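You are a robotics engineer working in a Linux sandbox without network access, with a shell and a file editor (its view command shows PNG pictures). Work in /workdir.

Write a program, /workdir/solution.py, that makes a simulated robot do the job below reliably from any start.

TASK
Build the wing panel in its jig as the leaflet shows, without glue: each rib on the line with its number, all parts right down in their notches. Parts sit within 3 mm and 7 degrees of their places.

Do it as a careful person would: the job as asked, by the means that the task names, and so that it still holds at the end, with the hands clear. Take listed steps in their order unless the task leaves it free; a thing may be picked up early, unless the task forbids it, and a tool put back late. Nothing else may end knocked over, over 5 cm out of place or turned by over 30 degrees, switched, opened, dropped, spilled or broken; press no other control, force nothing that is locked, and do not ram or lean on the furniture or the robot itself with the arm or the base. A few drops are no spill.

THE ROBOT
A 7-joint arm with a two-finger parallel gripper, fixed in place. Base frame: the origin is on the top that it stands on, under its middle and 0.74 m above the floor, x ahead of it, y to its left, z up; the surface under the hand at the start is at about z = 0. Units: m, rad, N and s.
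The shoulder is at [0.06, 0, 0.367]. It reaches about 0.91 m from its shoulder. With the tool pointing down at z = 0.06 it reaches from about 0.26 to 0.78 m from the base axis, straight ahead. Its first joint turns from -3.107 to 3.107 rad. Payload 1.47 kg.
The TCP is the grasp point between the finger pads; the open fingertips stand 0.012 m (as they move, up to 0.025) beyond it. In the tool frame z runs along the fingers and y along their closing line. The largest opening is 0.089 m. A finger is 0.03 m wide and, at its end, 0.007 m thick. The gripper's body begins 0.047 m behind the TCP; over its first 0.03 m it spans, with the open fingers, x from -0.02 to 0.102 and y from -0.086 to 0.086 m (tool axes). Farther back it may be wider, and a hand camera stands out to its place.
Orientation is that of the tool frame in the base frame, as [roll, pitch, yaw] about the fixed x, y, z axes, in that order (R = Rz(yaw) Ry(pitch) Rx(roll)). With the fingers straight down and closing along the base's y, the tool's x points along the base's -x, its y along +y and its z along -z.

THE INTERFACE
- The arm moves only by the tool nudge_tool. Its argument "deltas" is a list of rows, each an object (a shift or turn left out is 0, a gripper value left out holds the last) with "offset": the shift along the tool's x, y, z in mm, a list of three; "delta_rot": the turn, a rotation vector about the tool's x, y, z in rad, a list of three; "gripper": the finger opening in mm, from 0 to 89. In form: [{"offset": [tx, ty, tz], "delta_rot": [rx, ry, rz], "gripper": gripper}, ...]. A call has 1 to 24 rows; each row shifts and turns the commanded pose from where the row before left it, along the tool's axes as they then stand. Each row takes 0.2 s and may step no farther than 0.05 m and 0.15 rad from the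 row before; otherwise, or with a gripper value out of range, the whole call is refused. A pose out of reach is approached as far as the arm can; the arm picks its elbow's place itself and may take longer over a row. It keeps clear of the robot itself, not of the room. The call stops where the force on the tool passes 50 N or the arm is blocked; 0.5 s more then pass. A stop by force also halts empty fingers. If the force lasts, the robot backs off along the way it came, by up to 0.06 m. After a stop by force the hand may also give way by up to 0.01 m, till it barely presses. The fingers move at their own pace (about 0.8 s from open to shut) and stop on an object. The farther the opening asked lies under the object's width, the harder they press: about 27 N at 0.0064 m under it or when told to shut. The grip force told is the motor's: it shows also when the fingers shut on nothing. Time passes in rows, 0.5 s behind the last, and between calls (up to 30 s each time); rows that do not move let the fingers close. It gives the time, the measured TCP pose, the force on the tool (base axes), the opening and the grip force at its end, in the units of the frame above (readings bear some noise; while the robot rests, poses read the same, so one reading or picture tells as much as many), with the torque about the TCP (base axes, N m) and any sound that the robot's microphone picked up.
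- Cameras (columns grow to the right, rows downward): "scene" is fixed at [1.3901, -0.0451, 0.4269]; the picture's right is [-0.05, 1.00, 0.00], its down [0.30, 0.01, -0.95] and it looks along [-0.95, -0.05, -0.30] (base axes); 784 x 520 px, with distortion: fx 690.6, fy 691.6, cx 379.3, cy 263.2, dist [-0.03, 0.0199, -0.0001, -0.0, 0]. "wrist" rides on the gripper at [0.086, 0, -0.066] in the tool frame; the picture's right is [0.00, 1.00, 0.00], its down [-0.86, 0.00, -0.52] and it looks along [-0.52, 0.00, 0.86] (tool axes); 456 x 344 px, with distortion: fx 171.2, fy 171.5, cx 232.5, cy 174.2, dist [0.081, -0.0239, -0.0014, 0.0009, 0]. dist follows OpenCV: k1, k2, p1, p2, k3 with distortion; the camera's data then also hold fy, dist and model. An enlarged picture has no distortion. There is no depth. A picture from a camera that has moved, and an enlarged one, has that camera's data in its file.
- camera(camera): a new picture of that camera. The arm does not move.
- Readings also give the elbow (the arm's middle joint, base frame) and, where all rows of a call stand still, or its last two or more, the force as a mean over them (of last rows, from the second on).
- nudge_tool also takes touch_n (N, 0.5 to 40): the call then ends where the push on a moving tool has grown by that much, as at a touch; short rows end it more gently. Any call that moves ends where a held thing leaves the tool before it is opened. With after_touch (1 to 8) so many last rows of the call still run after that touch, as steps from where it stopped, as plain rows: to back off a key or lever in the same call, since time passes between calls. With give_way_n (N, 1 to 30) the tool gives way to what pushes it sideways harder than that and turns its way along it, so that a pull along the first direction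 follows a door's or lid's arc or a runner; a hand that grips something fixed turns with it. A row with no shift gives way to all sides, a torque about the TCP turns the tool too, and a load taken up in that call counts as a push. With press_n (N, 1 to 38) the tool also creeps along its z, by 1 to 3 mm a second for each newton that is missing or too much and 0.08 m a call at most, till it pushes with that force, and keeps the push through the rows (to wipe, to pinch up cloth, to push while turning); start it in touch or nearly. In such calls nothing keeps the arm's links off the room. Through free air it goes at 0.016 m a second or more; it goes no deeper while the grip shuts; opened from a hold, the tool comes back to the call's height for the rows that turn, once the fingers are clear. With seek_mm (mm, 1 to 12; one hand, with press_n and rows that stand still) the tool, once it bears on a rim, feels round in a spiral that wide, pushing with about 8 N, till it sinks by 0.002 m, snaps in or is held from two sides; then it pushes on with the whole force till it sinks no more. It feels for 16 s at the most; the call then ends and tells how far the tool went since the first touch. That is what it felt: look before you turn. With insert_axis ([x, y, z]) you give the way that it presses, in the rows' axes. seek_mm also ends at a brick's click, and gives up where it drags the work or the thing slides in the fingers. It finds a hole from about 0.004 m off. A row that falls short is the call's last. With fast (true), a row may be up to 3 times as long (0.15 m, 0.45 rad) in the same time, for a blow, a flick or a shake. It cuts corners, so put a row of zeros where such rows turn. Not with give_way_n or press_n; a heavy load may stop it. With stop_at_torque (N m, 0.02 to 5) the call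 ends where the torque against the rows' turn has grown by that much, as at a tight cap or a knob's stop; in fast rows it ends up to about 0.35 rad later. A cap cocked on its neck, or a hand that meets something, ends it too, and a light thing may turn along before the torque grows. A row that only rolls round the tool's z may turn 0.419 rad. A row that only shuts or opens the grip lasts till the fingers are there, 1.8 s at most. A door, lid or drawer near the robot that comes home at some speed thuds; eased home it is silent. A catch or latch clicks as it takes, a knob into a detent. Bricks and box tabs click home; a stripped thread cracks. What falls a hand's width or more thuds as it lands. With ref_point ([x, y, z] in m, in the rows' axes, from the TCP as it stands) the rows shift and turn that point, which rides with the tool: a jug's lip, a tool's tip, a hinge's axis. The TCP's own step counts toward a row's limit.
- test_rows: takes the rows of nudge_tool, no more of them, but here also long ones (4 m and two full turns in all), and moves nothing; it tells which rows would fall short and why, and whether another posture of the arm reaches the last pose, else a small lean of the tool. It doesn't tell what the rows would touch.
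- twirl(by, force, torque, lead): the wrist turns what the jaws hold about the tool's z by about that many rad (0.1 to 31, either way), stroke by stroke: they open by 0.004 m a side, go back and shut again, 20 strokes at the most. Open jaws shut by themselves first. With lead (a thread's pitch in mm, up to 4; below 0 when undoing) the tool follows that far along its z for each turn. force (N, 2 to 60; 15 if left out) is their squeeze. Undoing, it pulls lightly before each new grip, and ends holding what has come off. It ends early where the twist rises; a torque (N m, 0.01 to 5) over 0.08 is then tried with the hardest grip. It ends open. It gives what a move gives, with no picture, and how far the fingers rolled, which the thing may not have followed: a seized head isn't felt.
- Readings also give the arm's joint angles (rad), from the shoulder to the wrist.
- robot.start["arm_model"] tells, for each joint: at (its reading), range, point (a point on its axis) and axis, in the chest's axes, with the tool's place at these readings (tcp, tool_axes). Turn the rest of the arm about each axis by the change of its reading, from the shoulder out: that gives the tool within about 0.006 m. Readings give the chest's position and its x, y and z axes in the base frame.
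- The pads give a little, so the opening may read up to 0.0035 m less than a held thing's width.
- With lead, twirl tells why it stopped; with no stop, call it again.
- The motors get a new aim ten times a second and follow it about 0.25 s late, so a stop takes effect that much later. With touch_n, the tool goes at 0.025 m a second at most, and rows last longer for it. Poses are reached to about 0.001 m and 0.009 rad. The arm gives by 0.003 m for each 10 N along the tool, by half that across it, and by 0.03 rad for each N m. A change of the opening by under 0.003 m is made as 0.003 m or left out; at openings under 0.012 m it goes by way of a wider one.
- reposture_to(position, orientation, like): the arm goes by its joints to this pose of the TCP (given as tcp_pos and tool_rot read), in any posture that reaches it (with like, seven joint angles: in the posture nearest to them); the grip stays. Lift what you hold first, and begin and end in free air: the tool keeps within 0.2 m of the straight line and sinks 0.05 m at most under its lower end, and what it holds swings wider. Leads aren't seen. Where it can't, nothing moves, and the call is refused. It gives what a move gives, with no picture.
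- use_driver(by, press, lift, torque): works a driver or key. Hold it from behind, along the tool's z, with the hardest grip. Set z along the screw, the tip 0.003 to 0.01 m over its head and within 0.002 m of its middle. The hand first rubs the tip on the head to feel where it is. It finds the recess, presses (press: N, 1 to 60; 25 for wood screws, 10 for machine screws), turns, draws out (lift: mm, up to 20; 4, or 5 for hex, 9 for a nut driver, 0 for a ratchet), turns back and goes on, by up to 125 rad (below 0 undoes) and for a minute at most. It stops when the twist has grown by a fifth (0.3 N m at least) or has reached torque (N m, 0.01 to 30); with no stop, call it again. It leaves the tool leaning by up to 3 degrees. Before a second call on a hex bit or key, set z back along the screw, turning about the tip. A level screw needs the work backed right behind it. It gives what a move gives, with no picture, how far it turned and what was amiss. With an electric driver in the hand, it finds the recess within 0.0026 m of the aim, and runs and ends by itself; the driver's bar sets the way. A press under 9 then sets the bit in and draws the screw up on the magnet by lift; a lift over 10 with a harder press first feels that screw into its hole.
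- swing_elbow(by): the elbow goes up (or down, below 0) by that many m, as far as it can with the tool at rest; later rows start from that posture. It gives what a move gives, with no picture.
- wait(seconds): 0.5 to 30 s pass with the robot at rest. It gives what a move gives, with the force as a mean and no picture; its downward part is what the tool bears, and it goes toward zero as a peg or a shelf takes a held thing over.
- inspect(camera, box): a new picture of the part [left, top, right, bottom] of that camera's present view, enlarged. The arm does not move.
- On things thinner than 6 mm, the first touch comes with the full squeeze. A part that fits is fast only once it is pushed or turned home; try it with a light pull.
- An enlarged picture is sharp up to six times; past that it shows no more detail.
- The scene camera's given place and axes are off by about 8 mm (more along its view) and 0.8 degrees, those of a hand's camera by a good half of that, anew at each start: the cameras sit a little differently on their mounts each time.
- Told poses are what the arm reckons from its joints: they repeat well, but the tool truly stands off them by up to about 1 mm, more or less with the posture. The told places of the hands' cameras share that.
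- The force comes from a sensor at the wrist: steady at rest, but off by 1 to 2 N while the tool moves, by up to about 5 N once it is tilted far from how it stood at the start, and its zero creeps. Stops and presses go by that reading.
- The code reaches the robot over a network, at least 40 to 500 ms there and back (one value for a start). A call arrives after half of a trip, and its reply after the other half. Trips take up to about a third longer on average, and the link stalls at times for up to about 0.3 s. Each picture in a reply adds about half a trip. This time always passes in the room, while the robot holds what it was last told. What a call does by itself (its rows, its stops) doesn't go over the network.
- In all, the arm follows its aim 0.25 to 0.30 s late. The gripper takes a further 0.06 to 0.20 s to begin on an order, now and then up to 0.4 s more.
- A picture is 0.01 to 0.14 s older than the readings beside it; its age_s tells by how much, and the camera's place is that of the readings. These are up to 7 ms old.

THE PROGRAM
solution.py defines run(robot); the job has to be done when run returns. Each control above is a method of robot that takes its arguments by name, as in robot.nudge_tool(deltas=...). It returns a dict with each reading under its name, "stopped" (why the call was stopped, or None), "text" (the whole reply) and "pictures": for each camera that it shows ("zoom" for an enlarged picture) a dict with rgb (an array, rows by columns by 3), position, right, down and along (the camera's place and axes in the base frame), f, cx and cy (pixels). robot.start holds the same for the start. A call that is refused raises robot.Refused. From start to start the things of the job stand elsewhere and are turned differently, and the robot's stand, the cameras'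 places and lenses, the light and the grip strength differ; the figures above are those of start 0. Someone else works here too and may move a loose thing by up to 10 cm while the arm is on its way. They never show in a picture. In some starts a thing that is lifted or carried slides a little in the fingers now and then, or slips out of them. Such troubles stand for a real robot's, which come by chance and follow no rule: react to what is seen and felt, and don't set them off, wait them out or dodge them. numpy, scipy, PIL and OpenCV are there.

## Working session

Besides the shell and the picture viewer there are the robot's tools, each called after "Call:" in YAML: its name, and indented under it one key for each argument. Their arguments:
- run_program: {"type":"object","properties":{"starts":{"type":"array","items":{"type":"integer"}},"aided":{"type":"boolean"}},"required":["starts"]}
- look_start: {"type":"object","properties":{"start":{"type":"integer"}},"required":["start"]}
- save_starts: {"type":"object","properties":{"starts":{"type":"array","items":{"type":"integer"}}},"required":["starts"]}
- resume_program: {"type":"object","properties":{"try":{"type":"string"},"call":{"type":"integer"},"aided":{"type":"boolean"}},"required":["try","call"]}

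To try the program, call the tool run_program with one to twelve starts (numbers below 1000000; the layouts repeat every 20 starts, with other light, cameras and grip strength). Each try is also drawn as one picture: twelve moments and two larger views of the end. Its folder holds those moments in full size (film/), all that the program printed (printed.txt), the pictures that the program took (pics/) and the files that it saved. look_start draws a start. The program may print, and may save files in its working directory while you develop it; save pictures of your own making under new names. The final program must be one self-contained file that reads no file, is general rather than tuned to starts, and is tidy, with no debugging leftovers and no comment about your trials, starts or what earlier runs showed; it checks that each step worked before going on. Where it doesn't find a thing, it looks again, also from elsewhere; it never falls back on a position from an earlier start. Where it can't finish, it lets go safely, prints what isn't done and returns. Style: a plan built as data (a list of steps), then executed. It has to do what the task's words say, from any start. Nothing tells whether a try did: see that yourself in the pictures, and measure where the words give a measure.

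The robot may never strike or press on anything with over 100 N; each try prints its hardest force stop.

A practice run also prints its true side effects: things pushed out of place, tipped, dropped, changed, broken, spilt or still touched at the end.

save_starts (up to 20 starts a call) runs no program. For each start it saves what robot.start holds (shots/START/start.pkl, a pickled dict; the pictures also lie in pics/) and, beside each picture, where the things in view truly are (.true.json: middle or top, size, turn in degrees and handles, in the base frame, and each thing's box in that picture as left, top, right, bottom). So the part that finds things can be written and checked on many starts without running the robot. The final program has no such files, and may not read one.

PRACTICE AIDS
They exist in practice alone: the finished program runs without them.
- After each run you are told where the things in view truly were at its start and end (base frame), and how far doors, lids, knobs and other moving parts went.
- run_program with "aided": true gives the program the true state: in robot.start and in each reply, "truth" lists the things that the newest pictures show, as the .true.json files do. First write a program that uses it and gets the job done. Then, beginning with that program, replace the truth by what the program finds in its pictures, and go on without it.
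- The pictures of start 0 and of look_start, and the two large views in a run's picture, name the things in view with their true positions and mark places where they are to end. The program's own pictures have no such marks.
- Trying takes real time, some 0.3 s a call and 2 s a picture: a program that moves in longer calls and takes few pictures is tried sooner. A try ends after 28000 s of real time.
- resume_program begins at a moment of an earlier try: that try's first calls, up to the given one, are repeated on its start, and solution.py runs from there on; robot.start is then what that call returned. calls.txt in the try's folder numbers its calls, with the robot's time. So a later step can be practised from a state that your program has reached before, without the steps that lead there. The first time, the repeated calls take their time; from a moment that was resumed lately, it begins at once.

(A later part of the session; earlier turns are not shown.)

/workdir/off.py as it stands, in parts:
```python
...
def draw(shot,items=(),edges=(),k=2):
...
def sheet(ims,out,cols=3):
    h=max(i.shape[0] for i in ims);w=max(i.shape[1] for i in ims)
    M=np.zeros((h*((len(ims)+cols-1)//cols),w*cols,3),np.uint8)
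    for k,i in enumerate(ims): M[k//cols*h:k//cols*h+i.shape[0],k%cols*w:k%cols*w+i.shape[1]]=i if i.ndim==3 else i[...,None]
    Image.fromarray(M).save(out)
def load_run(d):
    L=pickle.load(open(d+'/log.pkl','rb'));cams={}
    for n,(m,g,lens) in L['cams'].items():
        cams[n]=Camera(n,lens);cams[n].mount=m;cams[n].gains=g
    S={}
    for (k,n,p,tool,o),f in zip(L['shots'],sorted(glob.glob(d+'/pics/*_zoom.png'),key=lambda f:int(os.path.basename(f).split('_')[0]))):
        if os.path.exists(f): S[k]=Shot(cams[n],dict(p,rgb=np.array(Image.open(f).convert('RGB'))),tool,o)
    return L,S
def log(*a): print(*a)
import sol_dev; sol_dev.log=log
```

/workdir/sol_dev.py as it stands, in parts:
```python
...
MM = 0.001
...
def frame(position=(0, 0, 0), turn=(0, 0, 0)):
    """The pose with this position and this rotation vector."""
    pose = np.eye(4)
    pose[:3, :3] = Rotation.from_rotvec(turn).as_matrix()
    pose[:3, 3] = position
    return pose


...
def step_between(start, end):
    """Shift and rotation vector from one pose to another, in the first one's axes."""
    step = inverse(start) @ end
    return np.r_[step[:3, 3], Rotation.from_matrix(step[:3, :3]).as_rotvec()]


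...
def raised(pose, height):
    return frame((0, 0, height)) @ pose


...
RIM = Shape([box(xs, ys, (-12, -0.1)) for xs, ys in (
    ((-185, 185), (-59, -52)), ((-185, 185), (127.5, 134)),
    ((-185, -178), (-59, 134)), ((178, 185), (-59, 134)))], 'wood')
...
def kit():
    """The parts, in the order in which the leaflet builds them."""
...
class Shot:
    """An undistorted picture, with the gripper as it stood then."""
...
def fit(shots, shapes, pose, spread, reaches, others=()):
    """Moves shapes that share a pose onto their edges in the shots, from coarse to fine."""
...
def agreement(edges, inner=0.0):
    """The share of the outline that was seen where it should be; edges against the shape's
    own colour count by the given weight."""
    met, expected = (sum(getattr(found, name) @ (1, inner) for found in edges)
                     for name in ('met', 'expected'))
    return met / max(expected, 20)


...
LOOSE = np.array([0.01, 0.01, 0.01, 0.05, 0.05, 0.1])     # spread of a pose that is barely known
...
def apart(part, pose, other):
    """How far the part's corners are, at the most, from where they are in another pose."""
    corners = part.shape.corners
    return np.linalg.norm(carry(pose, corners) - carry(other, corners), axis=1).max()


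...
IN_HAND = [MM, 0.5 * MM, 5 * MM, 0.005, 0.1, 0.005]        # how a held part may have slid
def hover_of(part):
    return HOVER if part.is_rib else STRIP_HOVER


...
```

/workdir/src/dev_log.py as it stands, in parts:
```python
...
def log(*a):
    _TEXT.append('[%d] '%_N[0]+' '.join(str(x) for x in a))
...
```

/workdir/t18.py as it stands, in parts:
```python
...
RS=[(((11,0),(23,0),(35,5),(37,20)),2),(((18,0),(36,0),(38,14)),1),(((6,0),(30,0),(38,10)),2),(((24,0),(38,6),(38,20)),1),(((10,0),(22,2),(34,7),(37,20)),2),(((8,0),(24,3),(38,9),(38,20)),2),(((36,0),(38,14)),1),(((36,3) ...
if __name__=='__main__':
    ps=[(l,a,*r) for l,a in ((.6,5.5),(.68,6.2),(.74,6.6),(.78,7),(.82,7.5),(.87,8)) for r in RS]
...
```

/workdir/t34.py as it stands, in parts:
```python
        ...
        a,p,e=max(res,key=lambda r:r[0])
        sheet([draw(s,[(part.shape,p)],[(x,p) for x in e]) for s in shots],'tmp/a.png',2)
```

```bash
cd /workdir && cat > jams.py <<'E'
import glob,re
for d in sorted(glob.glob('runs/0[2-9]*_start*')):
    try: ls=open(d+'/log.txt').read().split('\n')
    except: continue
    cur=''
    for i,l in enumerate(ls):
        t=l.partition(' ')[2].strip()
        if t in ('leading edge','lower spar','trailing edge','top spar') or re.fullmatch(r'rib \d',t): cur=t
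        if t=='JAM':
            b=[x for x in ls[:i] if 'in hand' in x][-1];a=[x for x in ls[i:] if 'in hand' in x][:1]
            sq=lambda s:re.sub(r'\s+',' ',s.split('in hand')[-1])
            print(d[5:],l.split()[0],cur,'|',sq(b),'| gap',re.sub(r'\s+',' ',ls[i-1].split('ease')[-1]),'|',sq(a[0]) if a else '')
E
python3 jams.py | cut -c1-190 | tail -40; echo; grep -h "in hand" runs/0[3-5]*/log.txt | awk '{print $4}' | sort | uniq -c | awk '{printf "%s:%s ",$2,$1}'
```

```text
050_start50 [4932] leading edge |  0.85 0 0 [ 0.9 0. -0.4 0. 0.1 0. ] | gap  [ 1.6 -0.3 3.1] [-2.9 1.5 14.4] |  0.94 0 0 [ 0.6 0. -0.3 0. 17. 0. ]
050_start55 [1149] leading edge |  0.93 0 0 [-0. -0. 0.6 -0. 0.6 -0. ] | gap  [2.2 0.6 8.3] [-1. 1.7 13.5] |  0.88 0 0 [-0.1 -0. 0.9 -0. 54.9 -0. ]
050_start55 [1159] leading edge |  0.88 0 0 [-0.1 -0. 0.9 -0. 54.9 -0. ] | gap  [1.8 0.2 8.9] [-1.4 1.9 13.9] |  0.93 0 0 [ 0. 0. 0.5 0. 50.4 0. ]
050_start55 [1169] leading edge |  0.93 0 0 [ 0. 0. 0.5 0. 50.4 0. ] | gap  [ 2.7 -0.3 8.7] [-1.5 2.2 13.9] |  0.93 0 0 [ 0.2 -0. -0. -0. -1.3 0. ]
050_start55 [1214] leading edge |  0.93 0 0 [ 0.2 -0. -0. -0. -1.3 0. ] | gap  [2.4 0.3 8.6] [-1.6 1.8 13.5] |  0.91 0 0 [ 0.1 -0. 0.4 -0. 48.2 0. ]
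050_start55 [1224] leading edge |  0.91 0 0 [ 0.1 -0. 0.4 -0. 48.2 0. ] | gap  [ 2.4 -0.3 8.8] [-1.3 2.2 13.4] |  0.91 0 0 [-0.4 0. 0.5 -0. 54.2 -0. ]
050_start55 [1234] leading edge |  0.91 0 0 [-0.4 0. 0.5 -0. 54.2 -0. ] | gap  [ 2.8 -0.1 8.5] [-1.8 1.6 13.7] |  0.92 0 0 [-0.1 0. 0.1 0. 0.4 0. ]
050_start55 [1279] leading edge |  0.92 0 0 [-0.1 0. 0.1 0. 0.4 0. ] | gap  [2.4 0.1 8.6] [-0.8 1.3 13.8] |  0.89 0 0 [-0.5 0. 0.2 0. 53.2 0. ]
050_start55 [1289] leading edge |  0.89 0 0 [-0.5 0. 0.2 0. 53.2 0. ] | gap  [2.4 0.2 8.5] [-1.2 1.7 13.7] |  0.84 0 0 [-0.2 -0. 0.4 0. 56.7 0. ]
050_start55 [1299] leading edge |  0.84 0 0 [-0.2 -0. 0.4 0. 56.7 0. ] | gap  [2.7 0.1 8.1] [-1.3 2.1 14.1] |  0.93 0 0 [ 0. 0. -0.1 0. -0.2 0. ]
050_start55 [1344] leading edge |  0.93 0 0 [ 0. 0. -0.1 0. -0.2 0. ] | gap  [2.3 0.2 8.7] [-0.7 1.5 13.7] |  0.92 0 0 [-0.4 0. 0.1 0. 49.8 0. ]
050_start55 [1355] leading edge |  0.92 0 0 [-0.4 0. 0.1 0. 49.8 0. ] | gap  [ 2.7 -0. 8. ] [-1.7 1.3 15.4] |  0.92 0 0 [ 0.1 -0. 0.8 0. 54.1 0. ]
050_start55 [1365] leading edge |  0.92 0 0 [ 0.1 -0. 0.8 0. 54.1 0. ] | gap  [ 2.3 -0.4 8.6] [-1.4 1.8 14.1] |  0.92 0 0 [ 0.1 0. -0.1 0. -2.2 0. ]
050_start55 [1410] leading edge |  0.92 0 0 [ 0.1 0. -0.1 0. -2.2 0. ] | gap  [ 2. -0. 8.7] [-1.5 1.1 14.5] |  0.91 0 0 [-0.3 0. 0.3 0. 55.6 0. ]
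050_start55 [1420] leading edge |  0.91 0 0 [-0.3 0. 0.3 0. 55.6 0. ] | gap  [ 2.9 -0.6 8.2] [-1.5 1.9 13.8] |  0.91 0 0 [-0.4 -0. 0.6 -0. 55.4 -0. ]
050_start55 [1430] leading edge |  0.91 0 0 [-0.4 -0. 0.6 -0. 55.4 -0. ] | gap  [2.6 0.6 8.1] [-2.4 1.9 14.5] |  0.93 0 0 [ 0. -0. -0. -0. -0.9 0. ]
050_start55 [1477] leading edge |  0.93 0 0 [ 0. -0. -0. -0. -0.9 0. ] | gap  [2.7 0.3 8.2] [-1.4 2.1 16. ] |  0.89 0 0 [-0.1 -0. 0.5 -0. 52.1 0. ]
050_start55 [1487] leading edge |  0.89 0 0 [-0.1 -0. 0.5 -0. 52.1 0. ] | gap  [2.5 0.1 8.6] [-0.4 1.6 14.2] |  0.71 0 0 [-0.4 0. 0.7 0. 55.8 0. ]
050_start55 [1497] leading edge |  0.71 0 0 [-0.4 0. 0.7 0. 55.8 0. ] | gap  [ 2.8 -0.1 8.5] [-0.4 1. 13.6] |  0.89 0 0 [ 0.4 0. -0. 0. 0.5 -0. ]
050_start55 [1542] leading edge |  0.89 0 0 [ 0.4 0. -0. 0. 0.5 -0. ] | gap  [2.3 0.3 8.3] [-0.9 1.9 13.8] |  0.9 0 0 [-0.2 0. 0.7 0. 47.1 -0. ]
050_start55 [1553] leading edge |  0.9 0 0 [-0.2 0. 0.7 0. 47.1 -0. ] | gap  [2.9 0.3 8.3] [-2.1 1.7 17.2] |  0.79 0 0 [-0.1 0. -0.3 0. 47.7 0. ]
050_start55 [1563] leading edge |  0.79 0 0 [-0.1 0. -0.3 0. 47.7 0. ] | gap  [ 2.6 -0.3 8. ] [-1.6 1.9 14.7] |  0.92 0 0 [-0. -0. 0.3 -0. 1.1 -0. ]
050_start55 [1608] leading edge |  0.92 0 0 [-0. -0. 0.3 -0. 1.1 -0. ] | gap  [2.4 0.4 7.9] [-0.9 1.7 14.2] |  0.76 0 0 [-0. 0. 0.4 0. 48. 0. ]
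050_start55 [1618] leading edge |  0.76 0 0 [-0. 0. 0.4 0. 48. 0. ] | gap  [ 2.3 -0.2 8.7] [-1.6 2. 14.2] |  0.91 0 0 [-0.3 -0. -0.4 -0. 43.9 -0. ]
050_start55 [1628] leading edge |  0.91 0 0 [-0.3 -0. -0.4 -0. 43.9 -0. ] | gap  [ 2.9 -0.5 8.7] [-0.6 1.5 14.1] |  0.92 0 0 [ 0. -0. -0.2 -0. -0.6 -0. ]
050_start55 [1672] leading edge |  0.92 0 0 [ 0. -0. -0.2 -0. -0.6 -0. ] | gap  [2.6 0.2 8.3] [-0.7 1.2 14.5] |  0.84 0 0 [-0.3 -0. 0.4 -0. 49.4 0. ]
050_start55 [1682] leading edge |  0.84 0 0 [-0.3 -0. 0.4 -0. 49.4 0. ] | gap  [ 2.6 -0.7 8.7] [-2. 2. 14.] |  0.92 0 0 [ 0.1 -0. -0.1 -0. 49.6 0. ]
050_start55 [1692] leading edge |  0.92 0 0 [ 0.1 -0. -0.1 -0. 49.6 0. ] | gap  [2.7 0.4 7.6] [-1.8 1.8 14.1] |  0.93 0 0 [-0.1 0. -0.1 0. 0.2 0. ]
050_start55 [1737] leading edge |  0.93 0 0 [-0.1 0. -0.1 0. 0.2 0. ] | gap  [2.6 0.2 8.2] [-1.2 1.8 14.2] |  0.79 0 0 [-0.2 0. 0.5 0. 44.8 0. ]
050_start55 [1747] leading edge |  0.79 0 0 [-0.2 0. 0.5 0. 44.8 0. ] | gap  [2.3 0.5 8.2] [-1.6 1.8 13.7] |  0.84 0 0 [-0.3 0. 0.2 0. 50.2 -0. ]
050_start55 [1757] leading edge |  0.84 0 0 [-0.3 0. 0.2 0. 50.2 -0. ] | gap  [1.9 0.6 8.1] [-1.5 2.2 14.3] |  0.91 0 0 [ 0.4 -0. -0.1 -0. 0.1 0. ]
050_start55 [1802] leading edge |  0.91 0 0 [ 0.4 -0. -0.1 -0. 0.1 0. ] | gap  [ 2.2 -0. 8.6] [-2.2 1.8 14.2] |  0.79 0 0 [-0.1 0. -0. 0. 49. 0. ]
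050_start55 [1812] leading edge |  0.79 0 0 [-0.1 0. -0. 0. 49. 0. ] | gap  [1.9 0.1 8.3] [-1.5 1.5 14.5] |  0.78 0 0 [-0.2 0. 0.3 0. 54.7 0. ]
050_start55 [1822] leading edge |  0.78 0 0 [-0.2 0. 0.3 0. 54.7 0. ] | gap  [2.9 0.1 7.6] [-2.2 2.2 14.6] |  0.88 0 0 [ 0. -0. -0.1 -0. 0.5 -0. ]
050_start55 [1904] trailing edge |  0.93 0 0 [ 0.5 0. 0.1 0. -1.7 0. ] | gap  [ 1. -1.1 8. ] [-2.5 1.3 14. ] |  0.89 0 0 [-0.1 0. -2. 0. 34.4 0. ]
050_start55 [1914] trailing edge |  0.89 0 0 [-0.1 0. -2. 0. 34.4 0. ] | gap  [ 0.8 -2.3 7.9] [-2.8 1.4 15.9] |  0.9 0 0 [ 0. 0. -1.4 0. 30.3 -0. ]
050_start55 [1924] trailing edge |  0.9 0 0 [ 0. 0. -1.4 0. 30.3 -0. ] | gap  [ 0.9 -2.1 8.1] [-1.9 1. 15.4] |  0.94 0 0 [ 0.6 -0. -0. -0. -8.3 0. ]
050_start55 [1968] trailing edge |  0.94 0 0 [ 0.6 -0. -0. -0. -8.3 0. ] | gap  [ 0.9 -1.7 7.9] [-3.1 1.7 16.8] |  0.89 0 0 [ 0. -0. -1.7 -0. 30.9 0. ]
050_start55 [1978] trailing edge |  0.89 0 0 [ 0. -0. -1.7 -0. 30.9 0. ] | gap  [ 1. -1.4 7.3] [-3.4 1.5 17.2] |  0.88 0 0 [-0.3 -0. -1.7 -0. 36.4 0. ]
050_start55 [1988] trailing edge |  0.88 0 0 [-0.3 -0. -1.7 -0. 36.4 0. ] | gap  [ 1.5 -0.9 7.2] [-2.9 1.8 16.7] |  0.93 0 0 [ 0.1 0. -0.3 0. -1.9 0. ]

0.45:1 0.52:1 0.64:2 0.65:5 0.66:2 0.67:6 0.68:2 0.69:4 0.7:6 0.71:14 0.72:8 0.73:8 0.74:6 0.75:6 0.76:12 0.77:8 0.78:9 0.79:10 0.8:15 0.81:11 0.82:13 0.83:26 0.84:21 0.85:20 0.86:29 0.87:24 0.88:29 0.89:29 0.9:49 0.91:47 0.92:49 0.93:63 0.94:31 0.95:31 0.96:27 0.97:22 0.98:10 0.99:3 1.0:3 
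```

```bash
cd /workdir && python3 jams.py | grep -v "^050_start55\|^050_start50 \[[0-9]\{4\}" | cut -c1-175 | awk '{k=$1 $3 $4; if(c[k]++<2) print}' | tail -30; echo; grep "in hand" runs/0[2-5]*/log.txt | sed 's/runs.//;s/.log.txt:/ /;s/[][]/ /g' | awk '$5<0.69 || $10>3 || $10<-3.5 || $8>3 || $8<-3 {print $1,$2,$5,$6,$7,"x",$8,"z",$10,"t",$12}' | grep -v "050_start5[05] [0-9]\{4\}" | tail -50 | column -c 200
```

```text
029_start0 [211] lower spar |  0.82 0 0 [ 1.6 0. -0.4 0. -0.8 -0. ] | gap  [0.4 0.1 3.1] [-3.7 0.8 14.7] |  0.81 0 0 [ 1.2 0. -0.3 0. -12.6 -0. ]
032_start32 [300] rib 6 |  0.75 0 0 [ 0.4 -0. -0.1 0. -0.9 -0. ] | gap  [ 1.2 -0.1 5.8] [-2.5 0. 14.5] |  0.69 0.3 18 [ 0.6 -0. 1.8 0. -39.5 -0. ]
032_start34 [111] lower spar |  0.9 0 0 [-2.4 -0. 1.3 -0. 1.4 -0. ] | gap  [ 0.4 -0.2 6.4] [-3.2 2. 17. ] |  0.74 0 0 [-0.4 -0. -0.2 0. -2.8 0. ]
032_start34 [120] lower spar |  0.74 0 0 [-0.4 -0. -0.2 0. -2.8 0. ] | gap  [ 0.9 -0.3 6.1] [-1.9 2.6 16.7] |  0.9 0 0 [-2. -0. 2.1 -0. -0.3 -0. ]
044_start36 [170] rib 1 |  0.89 0 0 [ 0.1 -0. 0.4 0. -5.3 -0. ] | gap  [ 0.5 -0.4 4. ] [-3.7 2.8 15.1] |  0.9 0 0 [-0.5 -0. -1.3 0. 65.2 -0. ]
044_start38 [412] top spar |  1.0 0 0 [ 0. 0. -0.2 0. 1.1 0. ] | gap  [ 1.5 -0.3 3.7] [-3. 0.9 13.3] |  0.96 0 0 [ 0.2 0. 0.2 0. -22.9 0. ]
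044_start40 [729] top spar |  0.84 0 0 [ 0.4 -0. -0.1 -0. -3.9 0. ] | gap  [ 1.6 -1.4 4.3] [-3. -0.7 14.6] |  0.89 0 0 [ 0.2 0. 0.3 0. 20.8 0. ]
050_start50 [276] rib 4 |  0.65 0.3 18 [-0. 0. -0. 0. 0. 0.] | gap  [ 1. 0.1 17. ] [-4.3 2.3 13.4] |  0.77 0 12 [ 0.1 0. -17.3 0. 4.3 0. ]
050_start50 [287] rib 4 |  0.77 0 12 [ 0.1 0. -17.3 0. 4.3 0. ] | gap  [ 3.1 -0.8 4.2] [-1.9 0.7 13.1] |  0.67 0.3 18 [-1.1 0. -0.9 0. 75.9 -0. ]
bash: column: command not found
```

```bash
cd /workdir && grep "in hand" runs/0[2-5]*/log.txt | sed 's/runs.//;s/.log.txt:/ /;s/[][]/ /g' | awk '$5<0.69 || $10>3 || $10<-3.8 || $8>3 || $8<-3 {print $1,$2,$5,$6,$7,"x",$8,"z",$10,"t",$12}' | grep -v "050_start5[05] [0-9]\{4\}" | tail -60 | paste - - ; grep -c "in hand" runs/0[2-5]*/log.txt | awk -F: '{s+=$2} END{print s}'
```

```text
029_start0 237 0.93 0 0 x 7.6 z 0.9 t -1.2	029_start5 229 0.97 0 0 x 4.8 z -0.2 t -0.6
032_start28 132 0.67 0.3 18 x -0.5 z 0.2 t 0.5	032_start28 195 0.66 0.3 18 x 0.8 z 0.7 t -1.2
032_start28 291 0.64 0.3 18 x -0. z -0.3 t -0.9	032_start28 317 0.64 0.3 18 x 1.4 z 1.1 t -8.5
032_start29 342 0.65 0.3 18 x 0.4 z -0.5 t 1.1	032_start32 134 0.67 0.3 18 x -0.2 z -0.5 t -2.7
032_start32 198 0.66 0.3 18 x 1.2 z 1.4 t 0.3	032_start34 77 0.52 0.3 18 x 0.4 z 0.1 t -3.2
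032_start34 201 0.45 0.3 18 x 0. z 0. t 0.	032_start34 427 0.67 0.3 18 x 2.2 z 1.5 t -4.
032_start34 479 0.67 0.3 18 x -6. z -12.6 t 145.9	032_start34 532 0.65 0.3 18 x -7.5 z -21.4 t 206.4
032_start34 577 0.83 0.12 0 x -3.3 z 0.3 t 10.4	032_start34 602 0.72 0.3 6 x -9.9 z -17.3 t 184.3
032_start34 674 0.74 0.3 18 x -10. z -23.9 t 180.6	032_start34 721 0.69 0.3 18 x -0.9 z -7.9 t 99.5
044_start37 190 0.65 0.3 18 x 0. z 0. t -0.	044_start40 199 0.68 0.3 18 x -0. z -0.3 t -0.1
050_start45 366 0.68 0.3 18 x -0. z -0.6 t -0.2	050_start50 264 0.65 0.3 18 x -0. z -0. t 0.
050_start50 279 0.77 0 12 x 0.1 z -17.3 t 4.3	050_start50 290 0.67 0.3 18 x -1.1 z -0.9 t 75.9
050_start50 348 0.67 0.3 18 x -0.7 z -1.2 t 1.5	050_start51 176 0.65 0.3 18 x 0. z 0. t -0.
050_start51 314 0.8 0 0 x 0.1 z -4.1 t 29.7	
704
```

```bash
cd /workdir && cat > t40.py <<'E'
from off import *
import re
def inhand_cases(d):
    cur=None;out=[]
    for l in open(d+'/log.txt'):
        n,_,t=l.strip().partition(' ');t=t.strip()
        if t in ('leading edge','lower spar','trailing edge','top spar') or re.fullmatch(r'rib \d',t): cur=t
        if t.startswith('in hand'): out.append((int(n[1:-1]),cur,t))
    return out
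if __name__=='__main__':
    d=sys.argv[1];k=int(sys.argv[2])
    L,S=load_run('runs/'+d);parts=kit();jig=L['jig']
    name=[c for c in inhand_cases('runs/'+d) if c[0]==k][0][1];i=[p.name for p in parts].index(name);part=parts[i]
    known=[(RIM,jig)]+[(p.shape,jig@p.seat) for p in parts[:i]]
    shots=[S[k-1],S[k]];at=shots[0].gripper[1]
    nominal=raised(jig@part.seat,hover_of(part))
    ims=[]
    for s in (0,4,8,12,16,20):
      for reaches in ((1.5,1,1),(3,1.5,1,1),(6,4,2.5,1.5,1,1)):
        pose,edges=fit(shots,[part.shape],raised(nominal,-s*MM),IN_HAND,reaches,known)
        print(s,len(reaches),np.round(step_between(nominal,pose)/MM,1),[(e.met.tolist(),e.expected.tolist()) for e in edges],round(agreement(edges,1),2))
        if s in(0,16) and len(reaches)==4: ims+=[draw(sh,[(part.shape,pose)],[(e,pose) for e in edges],k=1.5) for sh in shots]
    sheet(ims,'tmp/a.png',2)
E
python3 t40.py 050_start50 264
```

```text
Still running in the background as job /tmp/bash_jobs.1000/f171a7e36434 (pid 30895).
```

View /workdir/tmp/a.png

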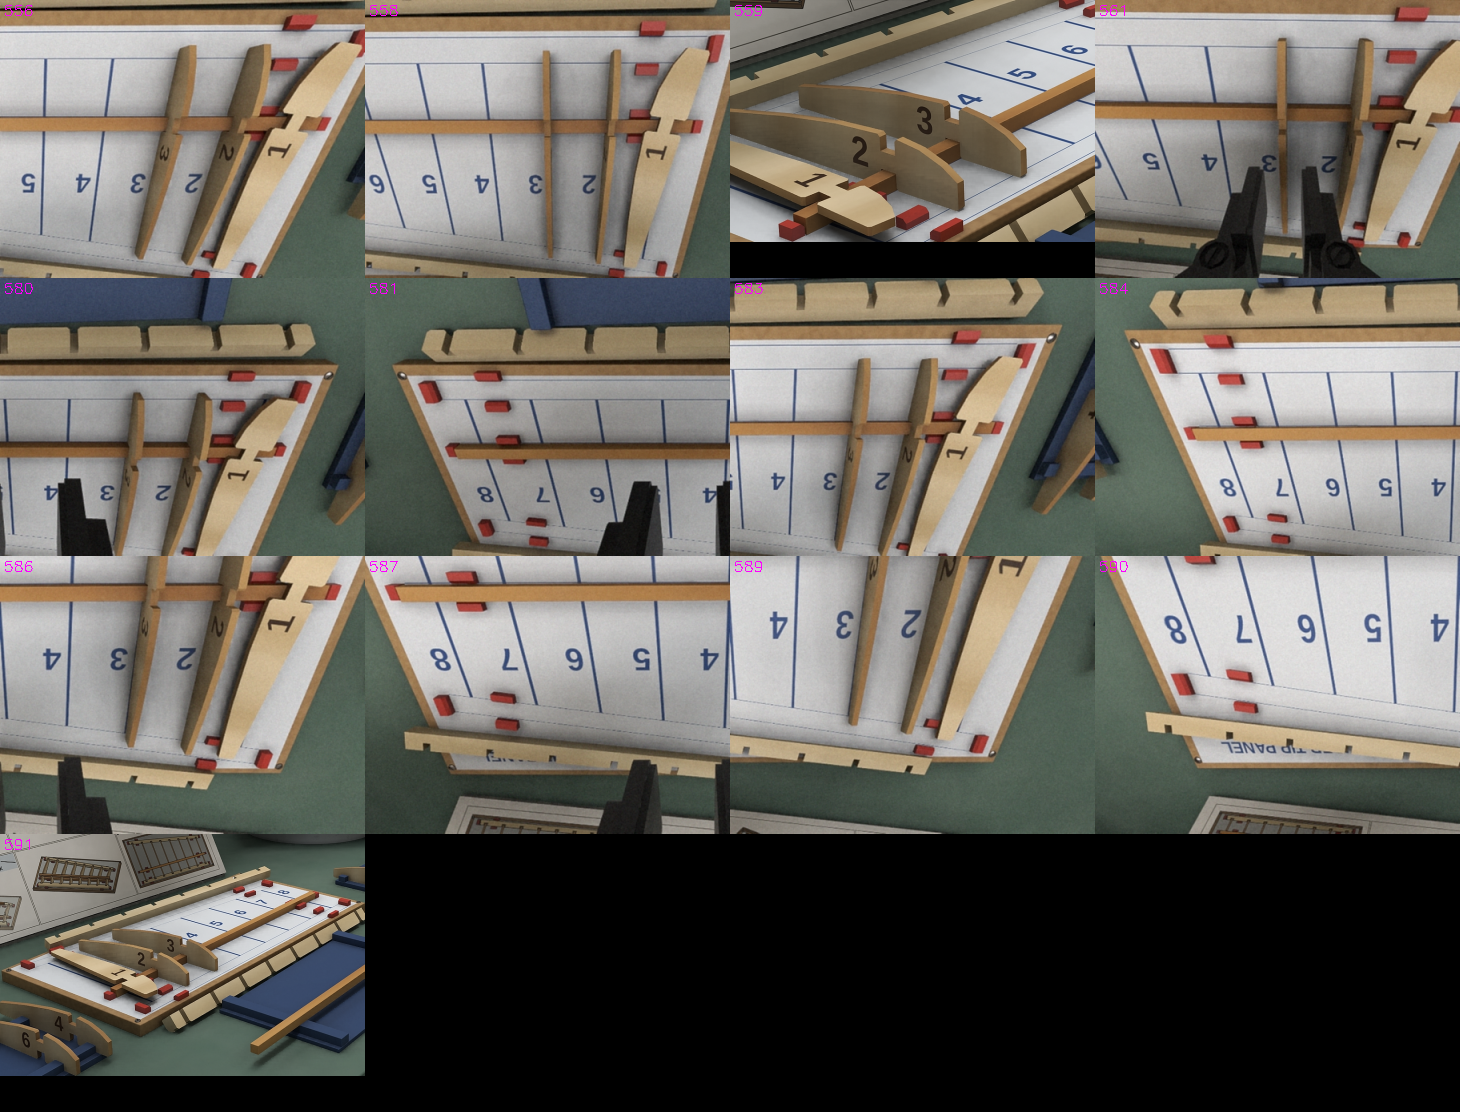

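```bash
cd /workdir && free -g; ps aux --sort=-%mem | head -4 | cut -c1-200; nproc; kill -- -$(cat /tmp/bash_jobs.1000/f171a7e36434/pid); ls runs/050_start50/pics | wc -l
```

```text
               total        used        free      shared  buff/cache   available
Mem:               3           3           0           0           0           0
Swap:              0           0           0
USER       PID %CPU %MEM    VSZ   RSS TTY      STAT START   TIME COMMAND
root         1  0.3  0.3  66176 14156 ?        S<Ll Dec25   3:06 /process_api --firecracker-init --addr 0.0.0.0:2024 --max-ws-buffer-size 32768 --block-local-connections --log-vsock-port 5002 --contro
2
3144
```

```bash
cd /workdir && python3 - <<'E'
s=open('off.py').read()
a=s.index("    S={}\n    for (k,n,p,tool,o),f in zip(L['shots']");b=s.index("def log(*a)")
s=s[:a]+'''    class Lazy(dict):
        def __getitem__(self,k):
            n,p,tool,o,f=dict.__getitem__(self,k)
            return Shot(cams[n],dict(p,rgb=np.array(Image.open(f).convert('RGB'))),tool,o)
    S=Lazy()
    for (k,n,p,tool,o),f in zip(L['shots'],sorted(glob.glob(d+'/pics/*_zoom.png'),key=lambda f:int(os.path.basename(f).split('_')[0]))): S[k]=(n,p,tool,o,f)
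    return L,S
'''+s[b:]
open('off.py','w').write(s)
E
timeout 200 python3 t40.py 050_start50 264
```

```text
0 3 [ 0.  -0.7  0.2  0.2 -8.7 -0.7] [([4, 8], [50, 21]), ([7, 10], [96, 85])] 0.12
0 4 [ -0.3  -1.1  -0.3   1.3 -12.8  -2. ] [([5, 10], [51, 20]), ([8, 9], [98, 84])] 0.13
0 6 [-0.7 -1.  -2.9  1.8 27.5 -2.3] [([10, 8], [53, 19]), ([14, 10], [98, 84])] 0.17
4 3 [ 0.7 -0.7 -3.1  0.5 -7.9 -0.1] [([13, 5], [53, 20]), ([10, 13], [96, 86])] 0.16
4 4 [-0.5 -1.3 -3.   1.7 27.7 -3.9] [([10, 5], [54, 18]), ([9, 14], [97, 85])] 0.15
4 6 [-0.6 -1.3 -3.1  1.7 25.1 -3.9] [([9, 6], [54, 18]), ([12, 12], [97, 85])] 0.15
8 3 [  0.4  -0.6  -8.    1.1 -10.4  -0.7] [([16, 6], [57, 19]), ([5, 14], [83, 99])] 0.16
8 4 [ -0.5  -1.1 -12.6   0.8  30.6  -2.9] [([36, 9], [61, 18]), ([5, 14], [76, 106])] 0.25
8 6 [ -0.9  -1.  -14.9   0.6  54.8  -1.2] [([34, 11], [62, 18]), ([17, 25], [85, 96])] 0.33
12 3 [ -0.2  -0.8 -14.1   1.8  41.8  -0.3] [([16, 15], [58, 22]), ([1, 17], [79, 103])] 0.19
12 4 [ -0.6  -1.  -13.9   0.4  42.1  -2.6] [([37, 7], [63, 17]), ([5, 16], [76, 105])] 0.25
12 6 [ -0.6  -1.  -16.5   0.1  -4.7  -1.6] [([39, 12], [63, 19]), ([68, 63], [84, 104])] 0.67
16 3 [ -0.6  -0.9 -16.7   0.1  -5.1  -1.6] [([41, 11], [65, 17]), ([63, 67], [84, 104])] 0.67
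16 4 [ -0.6  -0.9 -16.7   0.1  -5.2  -1.6] [([41, 11], [65, 17]), ([63, 65], [84, 104])] 0.67
16 6 [ -0.6  -0.9 -16.7   0.1  -5.4  -1.6] [([41, 11], [65, 17]), ([63, 65], [84, 104])] 0.67
20 3 [ -0.2  -0.6 -18.7   1.6 -27.3  -1. ] [([24, 12], [59, 24]), ([9, 8], [89, 100])] 0.19
20 4 [ -0.6  -0.9 -16.9   0.1  -6.1  -1.6] [([41, 11], [65, 17]), ([62, 73], [84, 104])] 0.69
20 6 [ -0.6  -0.9 -16.9   0.1  -5.9  -1.5] [([41, 11], [65, 17]), ([62, 73], [84, 104])] 0.69
```

View /workdir/tmp/a.png

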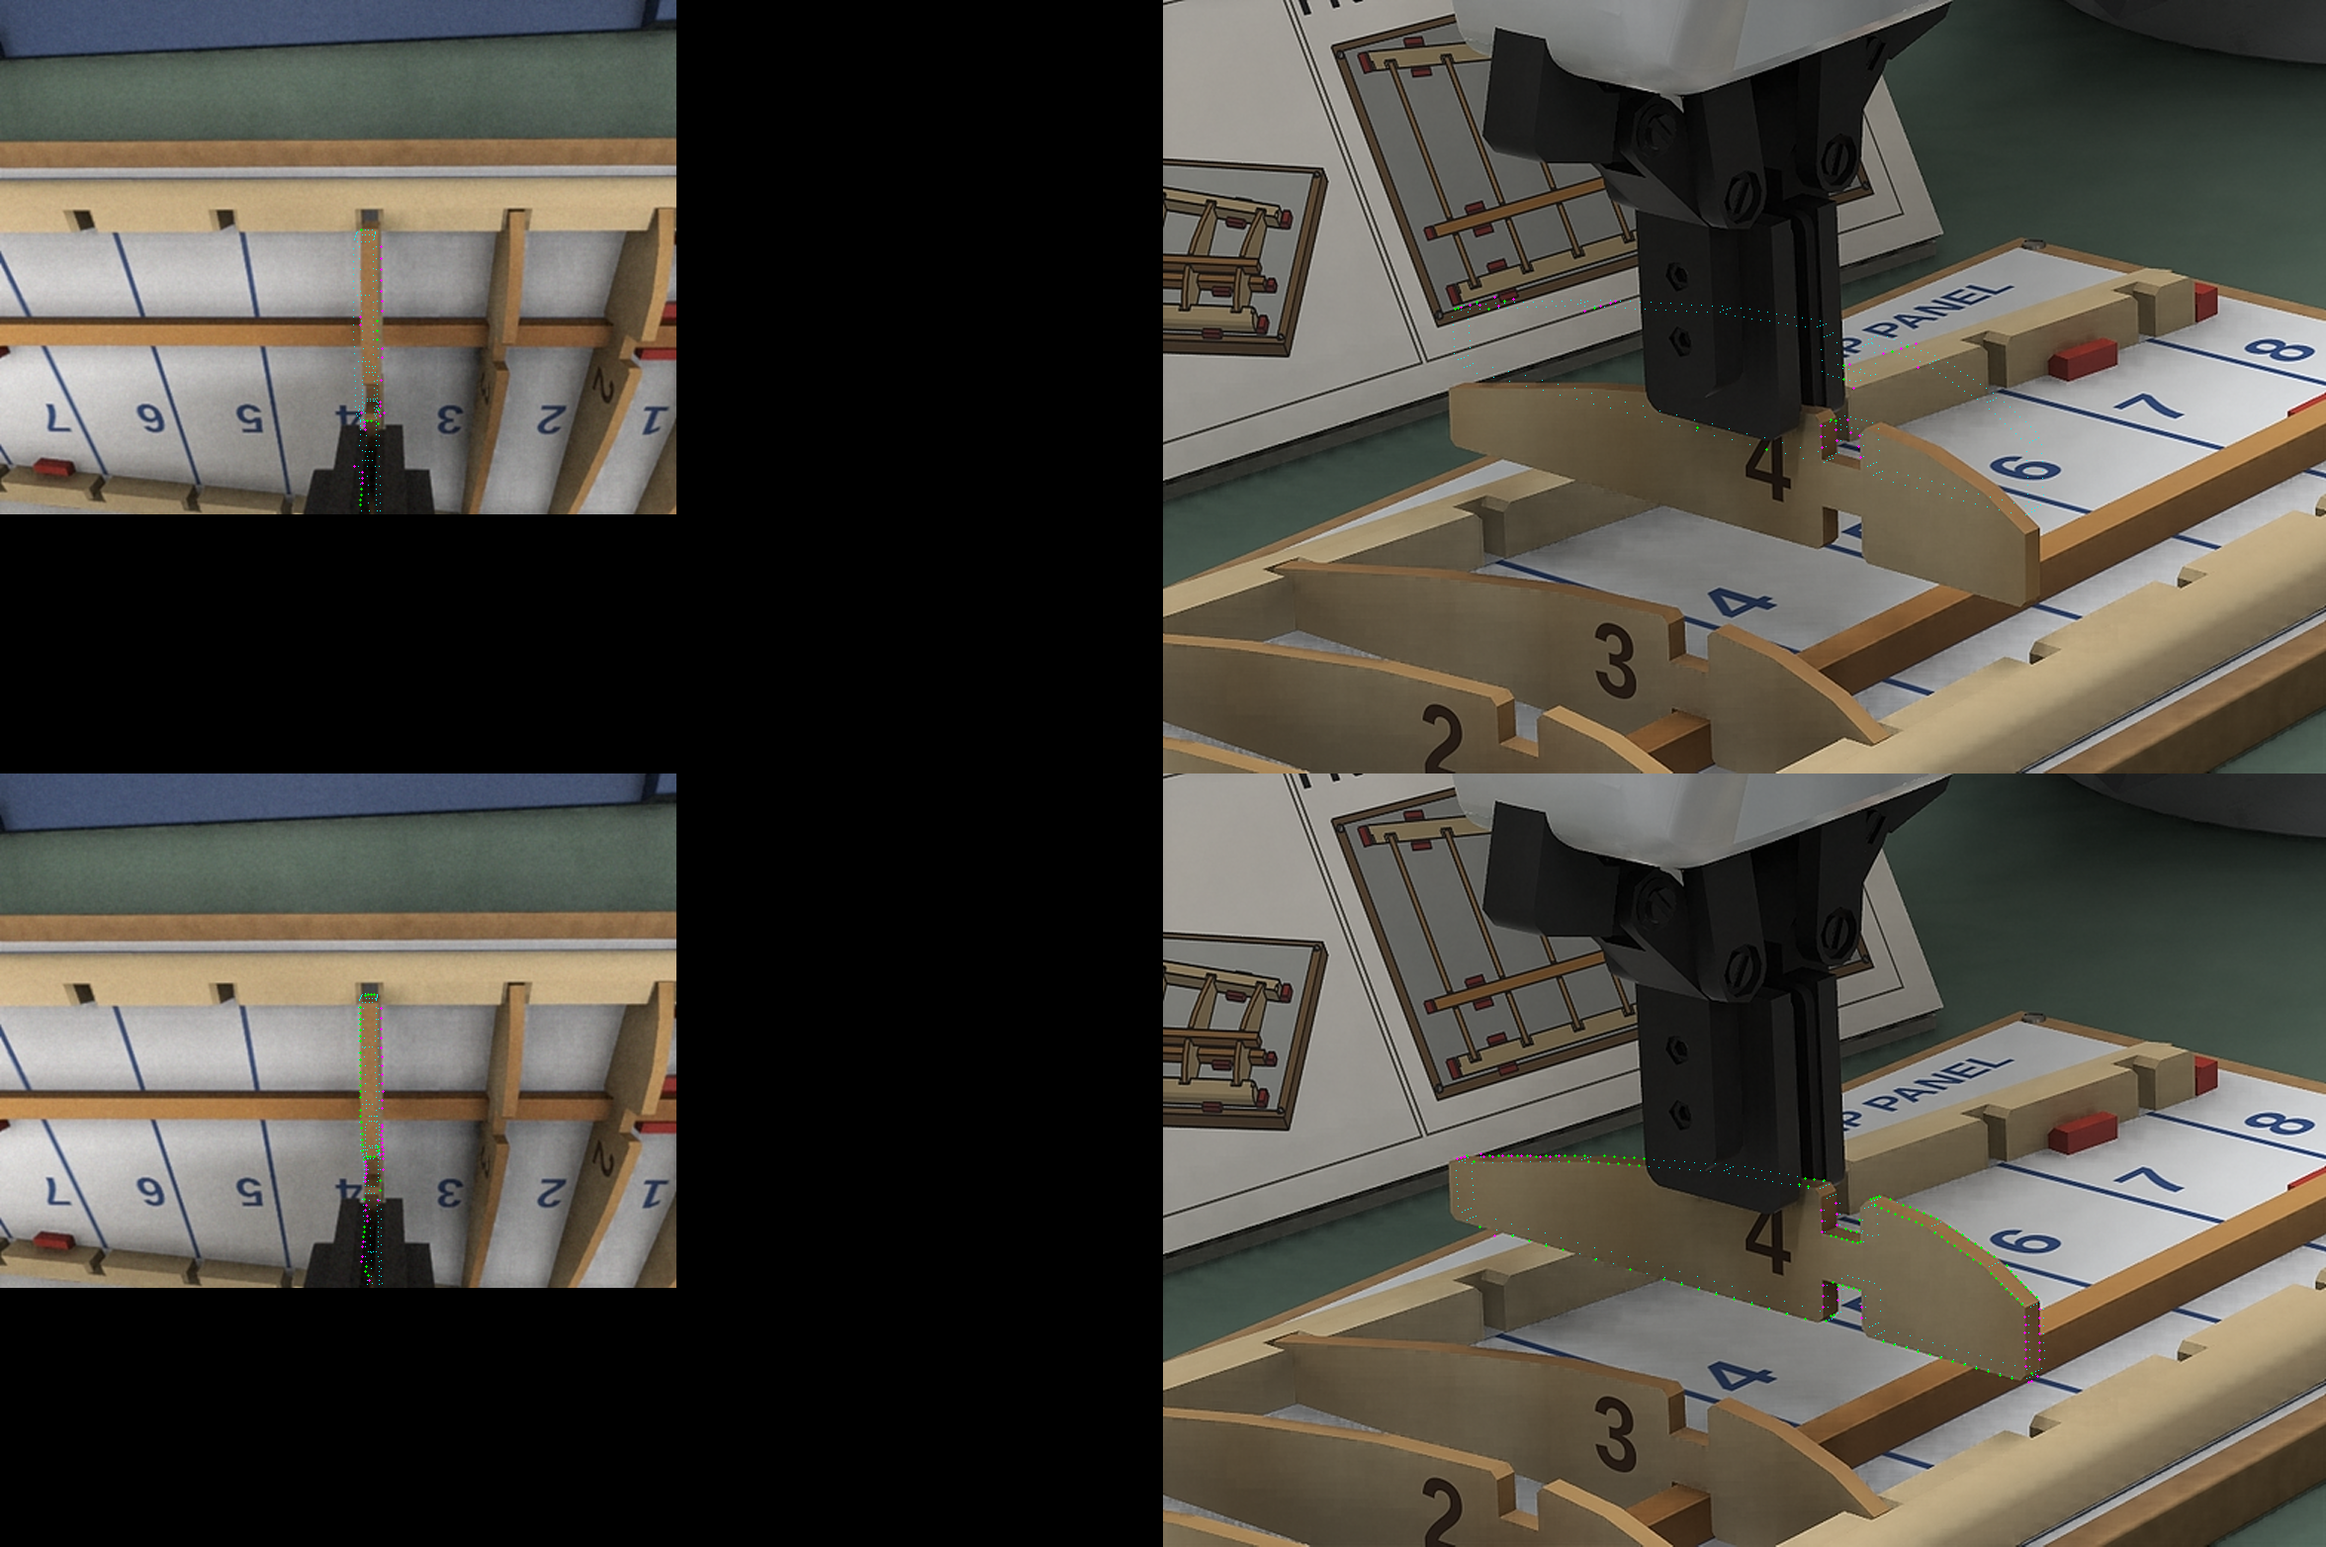

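```bash
cd /workdir && cat > t41.py <<'E'
from off import *
import re
PRI={'loose':(LOOSE,(3,1.5,1,1)),'tight':(np.array([.0002,.002,.001,.01,.01,.02]),(2,1.5,1))}
res=[]
for d in sys.argv[1:]:
    L,S=load_run(d);parts=kit();jig=L['jig'];overs={}
    for l in open(d+'/log.txt'):
        m=re.match(r'\[(\d+)\]\s+over (.*) ([\d.]+) ([\d.]+) ([\d.]+)$',l.strip())
        if m: overs.setdefault(int(m[1]),[]).append(m[2])
    for k,names in list(overs.items())[1:3]:
        ks=[j for j in S if j<=k][-9:];shots=[S[j] for j in ks]
        for p in parts:
            if p.name not in names: continue
            known=[(RIM,jig)]+[(q.shape,jig@q.seat) for q in parts if q.name in names and q is not p]
            row=[d[5:],k,p.name]
            for sp,re_ in PRI.values():
                pose,e=fit(shots,[p.shape],jig@p.seat,sp,re_,known)
                row+=[agreement(e),apart(p,pose,jig@p.seat)/MM,np.round(step_between(jig@p.seat,pose)/MM,1)]
            res.append(row)
            if row[4]>2.6 or row[7]>2.4 or row[6]<.75: print(*row[:3],'%.2f %.1f'%(row[3],row[4]),row[5],'| %.2f %.1f'%(row[6],row[7]),row[8],flush=True)
a=np.array([[r[3],r[4],r[6],r[7]] for r in res]);print(len(a),np.percentile(a,[1,5,50,95,99],axis=0).round(2))
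E
export OMP_NUM_THREADS=1 OPENBLAS_NUM_THREADS=1; python3 -c "import off"; (timeout 550 python3 t41.py runs/050_start{45,46,47,49,51,55} > tmp/o1.txt 2>&1 &  sleep 3; timeout 550 python3 t41.py runs/050_start{52,53} runs/044_start{36,37,38,41} > tmp/o2.txt 2>&1; wait); cat tmp/o1.txt tmp/o2.txt | sed 's/  */ /g'
```

```text
050_start45 392 rib 5 0.81 3.0 [ 0.7 -0.3 1.1 7.9 19.4 -4.4] | 0.82 1.1 [ 0. -0.4 0.5 1.3 6.9 -4.6]
050_start45 435 rib 4 0.90 6.7 [ 6.4 -0.4 -1.3 10.4 7.1 1.8] | 0.93 0.8 [-0.1 -0.4 0.5 1.4 1.6 -0.2]
050_start45 435 rib 5 0.93 4.0 [ 0.5 -0.9 3.4 1.4 -11.1 -3.2] | 0.92 1.5 [-0.2 -0.8 1.2 -1.1 -0.1 -3. ]
050_start45 435 rib 7 0.98 3.1 [-0.2 -0.8 0.4 8.4 24.7 14.9] | 0.98 1.0 [-0. -0.8 0.3 2.8 1.2 1.7]
050_start47 443 lower spar 0.82 3.6 [ 0.8 -0.7 1.9 10.1 8.5 2.2] | 0.86 1.9 [ 0. -0.5 0.9 -0.8 4.9 2. ]
050_start51 392 rib 5 0.85 6.4 [ 3.4 -1.4 4.9 4.8 -7.7 -3.2] | 0.87 1.1 [ 0. -1. 0.2 1.4 4.6 -2. ]
050_start51 436 lower spar 0.88 2.8 [ 0.1 -0.5 1.3 20.7 7.9 0.8] | 0.86 1.3 [-0. -0.4 0.6 3.7 3.9 0.9]
050_start51 436 rib 5 0.93 8.1 [ 7.5 -1.4 2.1 0.6 -11.9 -3.7] | 0.94 1.6 [-0. -1.1 0.7 2.1 4.1 1.2]
050_start51 436 rib 6 0.99 2.9 [ 0.7 -1.4 1.5 5.1 -18.6 -6. ] | 1.00 1.2 [-0. -1. 0.1 1. -5. -2.3]
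050_start55 404 rib 7 0.93 3.1 [ 0.3 -1. 1. 9.3 13.1 14.6] | 0.95 1.3 [ 0. -0.6 0.1 3.2 -0.2 7.6]
138 [[0.82 0.53 0.84 0.25]
 [0.86 0.62 0.86 0.33]
 [0.96 1.26 0.96 0.89]
 [1. 3.02 1. 1.53]
 [1. 6.6 1. 1.83]]
050_start53 444 rib 4 0.85 7.7 [ 7.4 0.2 -0. 5.8 12.5 3.8] | 0.87 1.3 [-0.1 0.1 0.8 -0.3 5.2 2. ]
044_start36 408 rib 5 0.90 2.7 [ 0.4 -0.9 0.9 2.1 16. 3.1] | 0.93 1.8 [-0. -0.9 0.7 1.1 7.9 2.5]
044_start37 362 rib 4 0.75 5.6 [ 4.8 0.5 2.4 -8.9 -5.4 9.1] | 0.77 1.1 [-0. 0.2 0.5 -6.3 4.9 7.9]
044_start37 408 lower spar 0.75 4.4 [-4.1 -0.2 0.7 1. 4.5 4.5] | 0.74 0.8 [-0. -0.2 0.3 3. -3.2 0.4]
044_start37 408 rib 1 0.75 1.1 [ 0.6 0.5 0. -18.2 -1.9 1.3] | 0.73 0.7 [ 0.1 0.5 -0.2 -6.9 -2.8 1.8]
044_start37 408 rib 4 0.76 4.3 [ 4. -0.9 1. -61.9 4.3 -2.2] | 0.74 1.2 [-0.1 0.2 0.8 -6.8 2.8 6.4]
044_start38 393 rib 5 0.96 3.0 [ 0.4 -0.7 1. 20.5 17.4 6.4] | 0.92 1.1 [ 0. -0.9 0. 4.6 0.7 1.5]
044_start38 393 rib 6 0.97 2.8 [ 0.2 -1.4 0.9 6. 13.2 4.1] | 0.98 1.4 [ 0. -1.3 0.2 2.2 2.4 1. ]
044_start38 393 rib 7 0.96 2.7 [-0.1 -1.5 0.9 7.2 10.6 6.5] | 0.97 1.5 [-0. -1.3 0.3 2.6 0.7 0.9]
044_start41 424 lower spar 0.79 2.6 [ -2.5 -0.3 0.5 -14.8 1.7 -0.7] | 0.85 0.7 [-0. -0.1 0.1 -3.3 -2.7 -2. ]
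138 [[0.75 0.36 0.74 0.2 ]
 [0.79 0.45 0.8 0.3 ]
 [0.96 1.21 0.96 0.75]
 [1. 2.69 1. 1.57]
 [1. 5.14 1. 1.84]]
```

```bash
cd /workdir && cat > t42.py <<'E'
import glob,re,collections
V=collections.defaultdict(list)
for d in sorted(glob.glob('runs/032_start*')+glob.glob('runs/044_start*')+glob.glob('runs/050_start*')):
    cur='';seat=False;prev=''
    for l in open(d+'/log.txt'):
        n,_,t=l.strip().partition(' ');t=t.strip()
        if n[1:-1].isdigit() and int(n[1:-1])>800: break
        if t in ('leading edge','lower spar','trailing edge','top spar') or re.fullmatch(r'rib \d',t): cur=t;seat=False
        if t.startswith('in hand'): seat=True
        if t.startswith('misfit') and seat:
            v=float(t.split()[1]);V[cur.split()[0]].append(v);seat=False
            if v>2.2: print(d[5:],n,v,re.sub(r'\s+',' ',prev))
        prev=t
import numpy as np
for k,v in V.items(): print(k,len(v),np.percentile(v,[50,90,99]).round(1))
E
python3 t42.py; cat > t43.py <<'E'
from off import *
import re
SP=np.array([.0002,.002,.001,.01,.01,.02])
d=sys.argv[1];k=int(sys.argv[2])
L,S=load_run(d);parts=kit();jig=L['jig'];ks=[j for j in S if j<=k][-9:];shots=[S[j] for j in ks]
for i in (0,1,2,3,6,11):
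    p=parts[i];known=[(RIM,jig)]+[(q.shape,jig@q.seat) for q in parts if q is not p];out=[]
    for sh in ((0,0,-4),(0,0,-8),(0,4,0),(5,0,0)):
        seat=jig@p.seat@frame(np.array(sh)*MM)
        pose,e=fit(shots,[p.shape],seat,SP,(2,1.5,1),known);out.append('%s %.2f %.1f'%(sh,agreement(e),apart(p,pose,seat)/MM))
    print(p.name,*out,sep=' | ')
E
timeout 400 python3 t43.py runs/050_start45 435
```

```text
032_start34 [494] 7.5 refit top spar [1. 0.83 1. 0.81 0.45] [ 2.3 -0.6 6.8 -25.9 -1.5 -0. ]
032_start34 [545] 8.5 refit top spar [1. 0.77 0.96 0.91 0.4 ] [ 6.4 -0.5 3.9 47.2 8.1 2.7]
032_start34 [594] 3.9 refit top spar [1. 0.96 0.95 0.97 0.6 ] [ 3.5 1.7 0.1 22.7 0.7 0.1]
032_start34 [617] 5.9 refit top spar [1. 1. 0.91 1. 0.65] [ 5.8 0.9 -0.3 16.9 0.7 1.1]
032_start34 [689] 8.5 refit top spar [0.91 0.79 0.91 1. 0.4 ] [ 8.4 0.6 -0.2 13.8 0.8 1.9]
044_start40 [112] 6.4 refit lower spar [0.99 0.83 0.89 0.91 0.91] [ -1.9 -1.1 2.8 -65.9 15.7 9.3]
044_start40 [136] 6.0 refit lower spar [0.96 0.79 0.97 0.96 0.95] [ -1.1 -1. 2.7 -111.7 13.9 10. ]
044_start40 [191] 6.1 refit trailing edge [0.94 0.9 0.9 0.99 0.84] [ -0.1 -1.1 2.9 -67.7 13.2 10.4]
leading 27 [0.8 0.9 1. ]
lower 29 [0.7 1.2 6.3]
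trailing 28 [0.8 1.2 4.9]
rib 209 [1.1 1.5 1.9]
top 29 [1.5 6.2 8.5]
leading edge | (0, 0, -4) 0.72 3.8 | (0, 0, -8) 0.34 1.4 | (0, 4, 0) 0.84 3.9 | (5, 0, 0) 0.57 1.0
lower spar | (0, 0, -4) 0.85 3.2 | (0, 0, -8) 0.49 1.3 | (0, 4, 0) 0.23 2.6 | (5, 0, 0) 0.88 0.7
trailing edge | (0, 0, -4) 0.81 3.5 | (0, 0, -8) 0.25 2.2 | (0, 4, 0) 0.83 3.7 | (5, 0, 0) 0.68 0.6
rib 1 | (0, 0, -4) 0.80 2.9 | (0, 0, -8) 0.00 1.8 | (0, 4, 0) 0.58 4.5 | (5, 0, 0) 0.85 0.9
rib 4 | (0, 0, -4) 0.90 1.0 | (0, 0, -8) 0.90 1.9 | (0, 4, 0) 0.00 1.4 | (5, 0, 0) 0.91 0.6
top spar | (0, 0, -4) 0.84 2.8 | (0, 0, -8) 0.37 2.1 | (0, 4, 0) 0.24 4.2 | (5, 0, 0) 0.78 0.6
```

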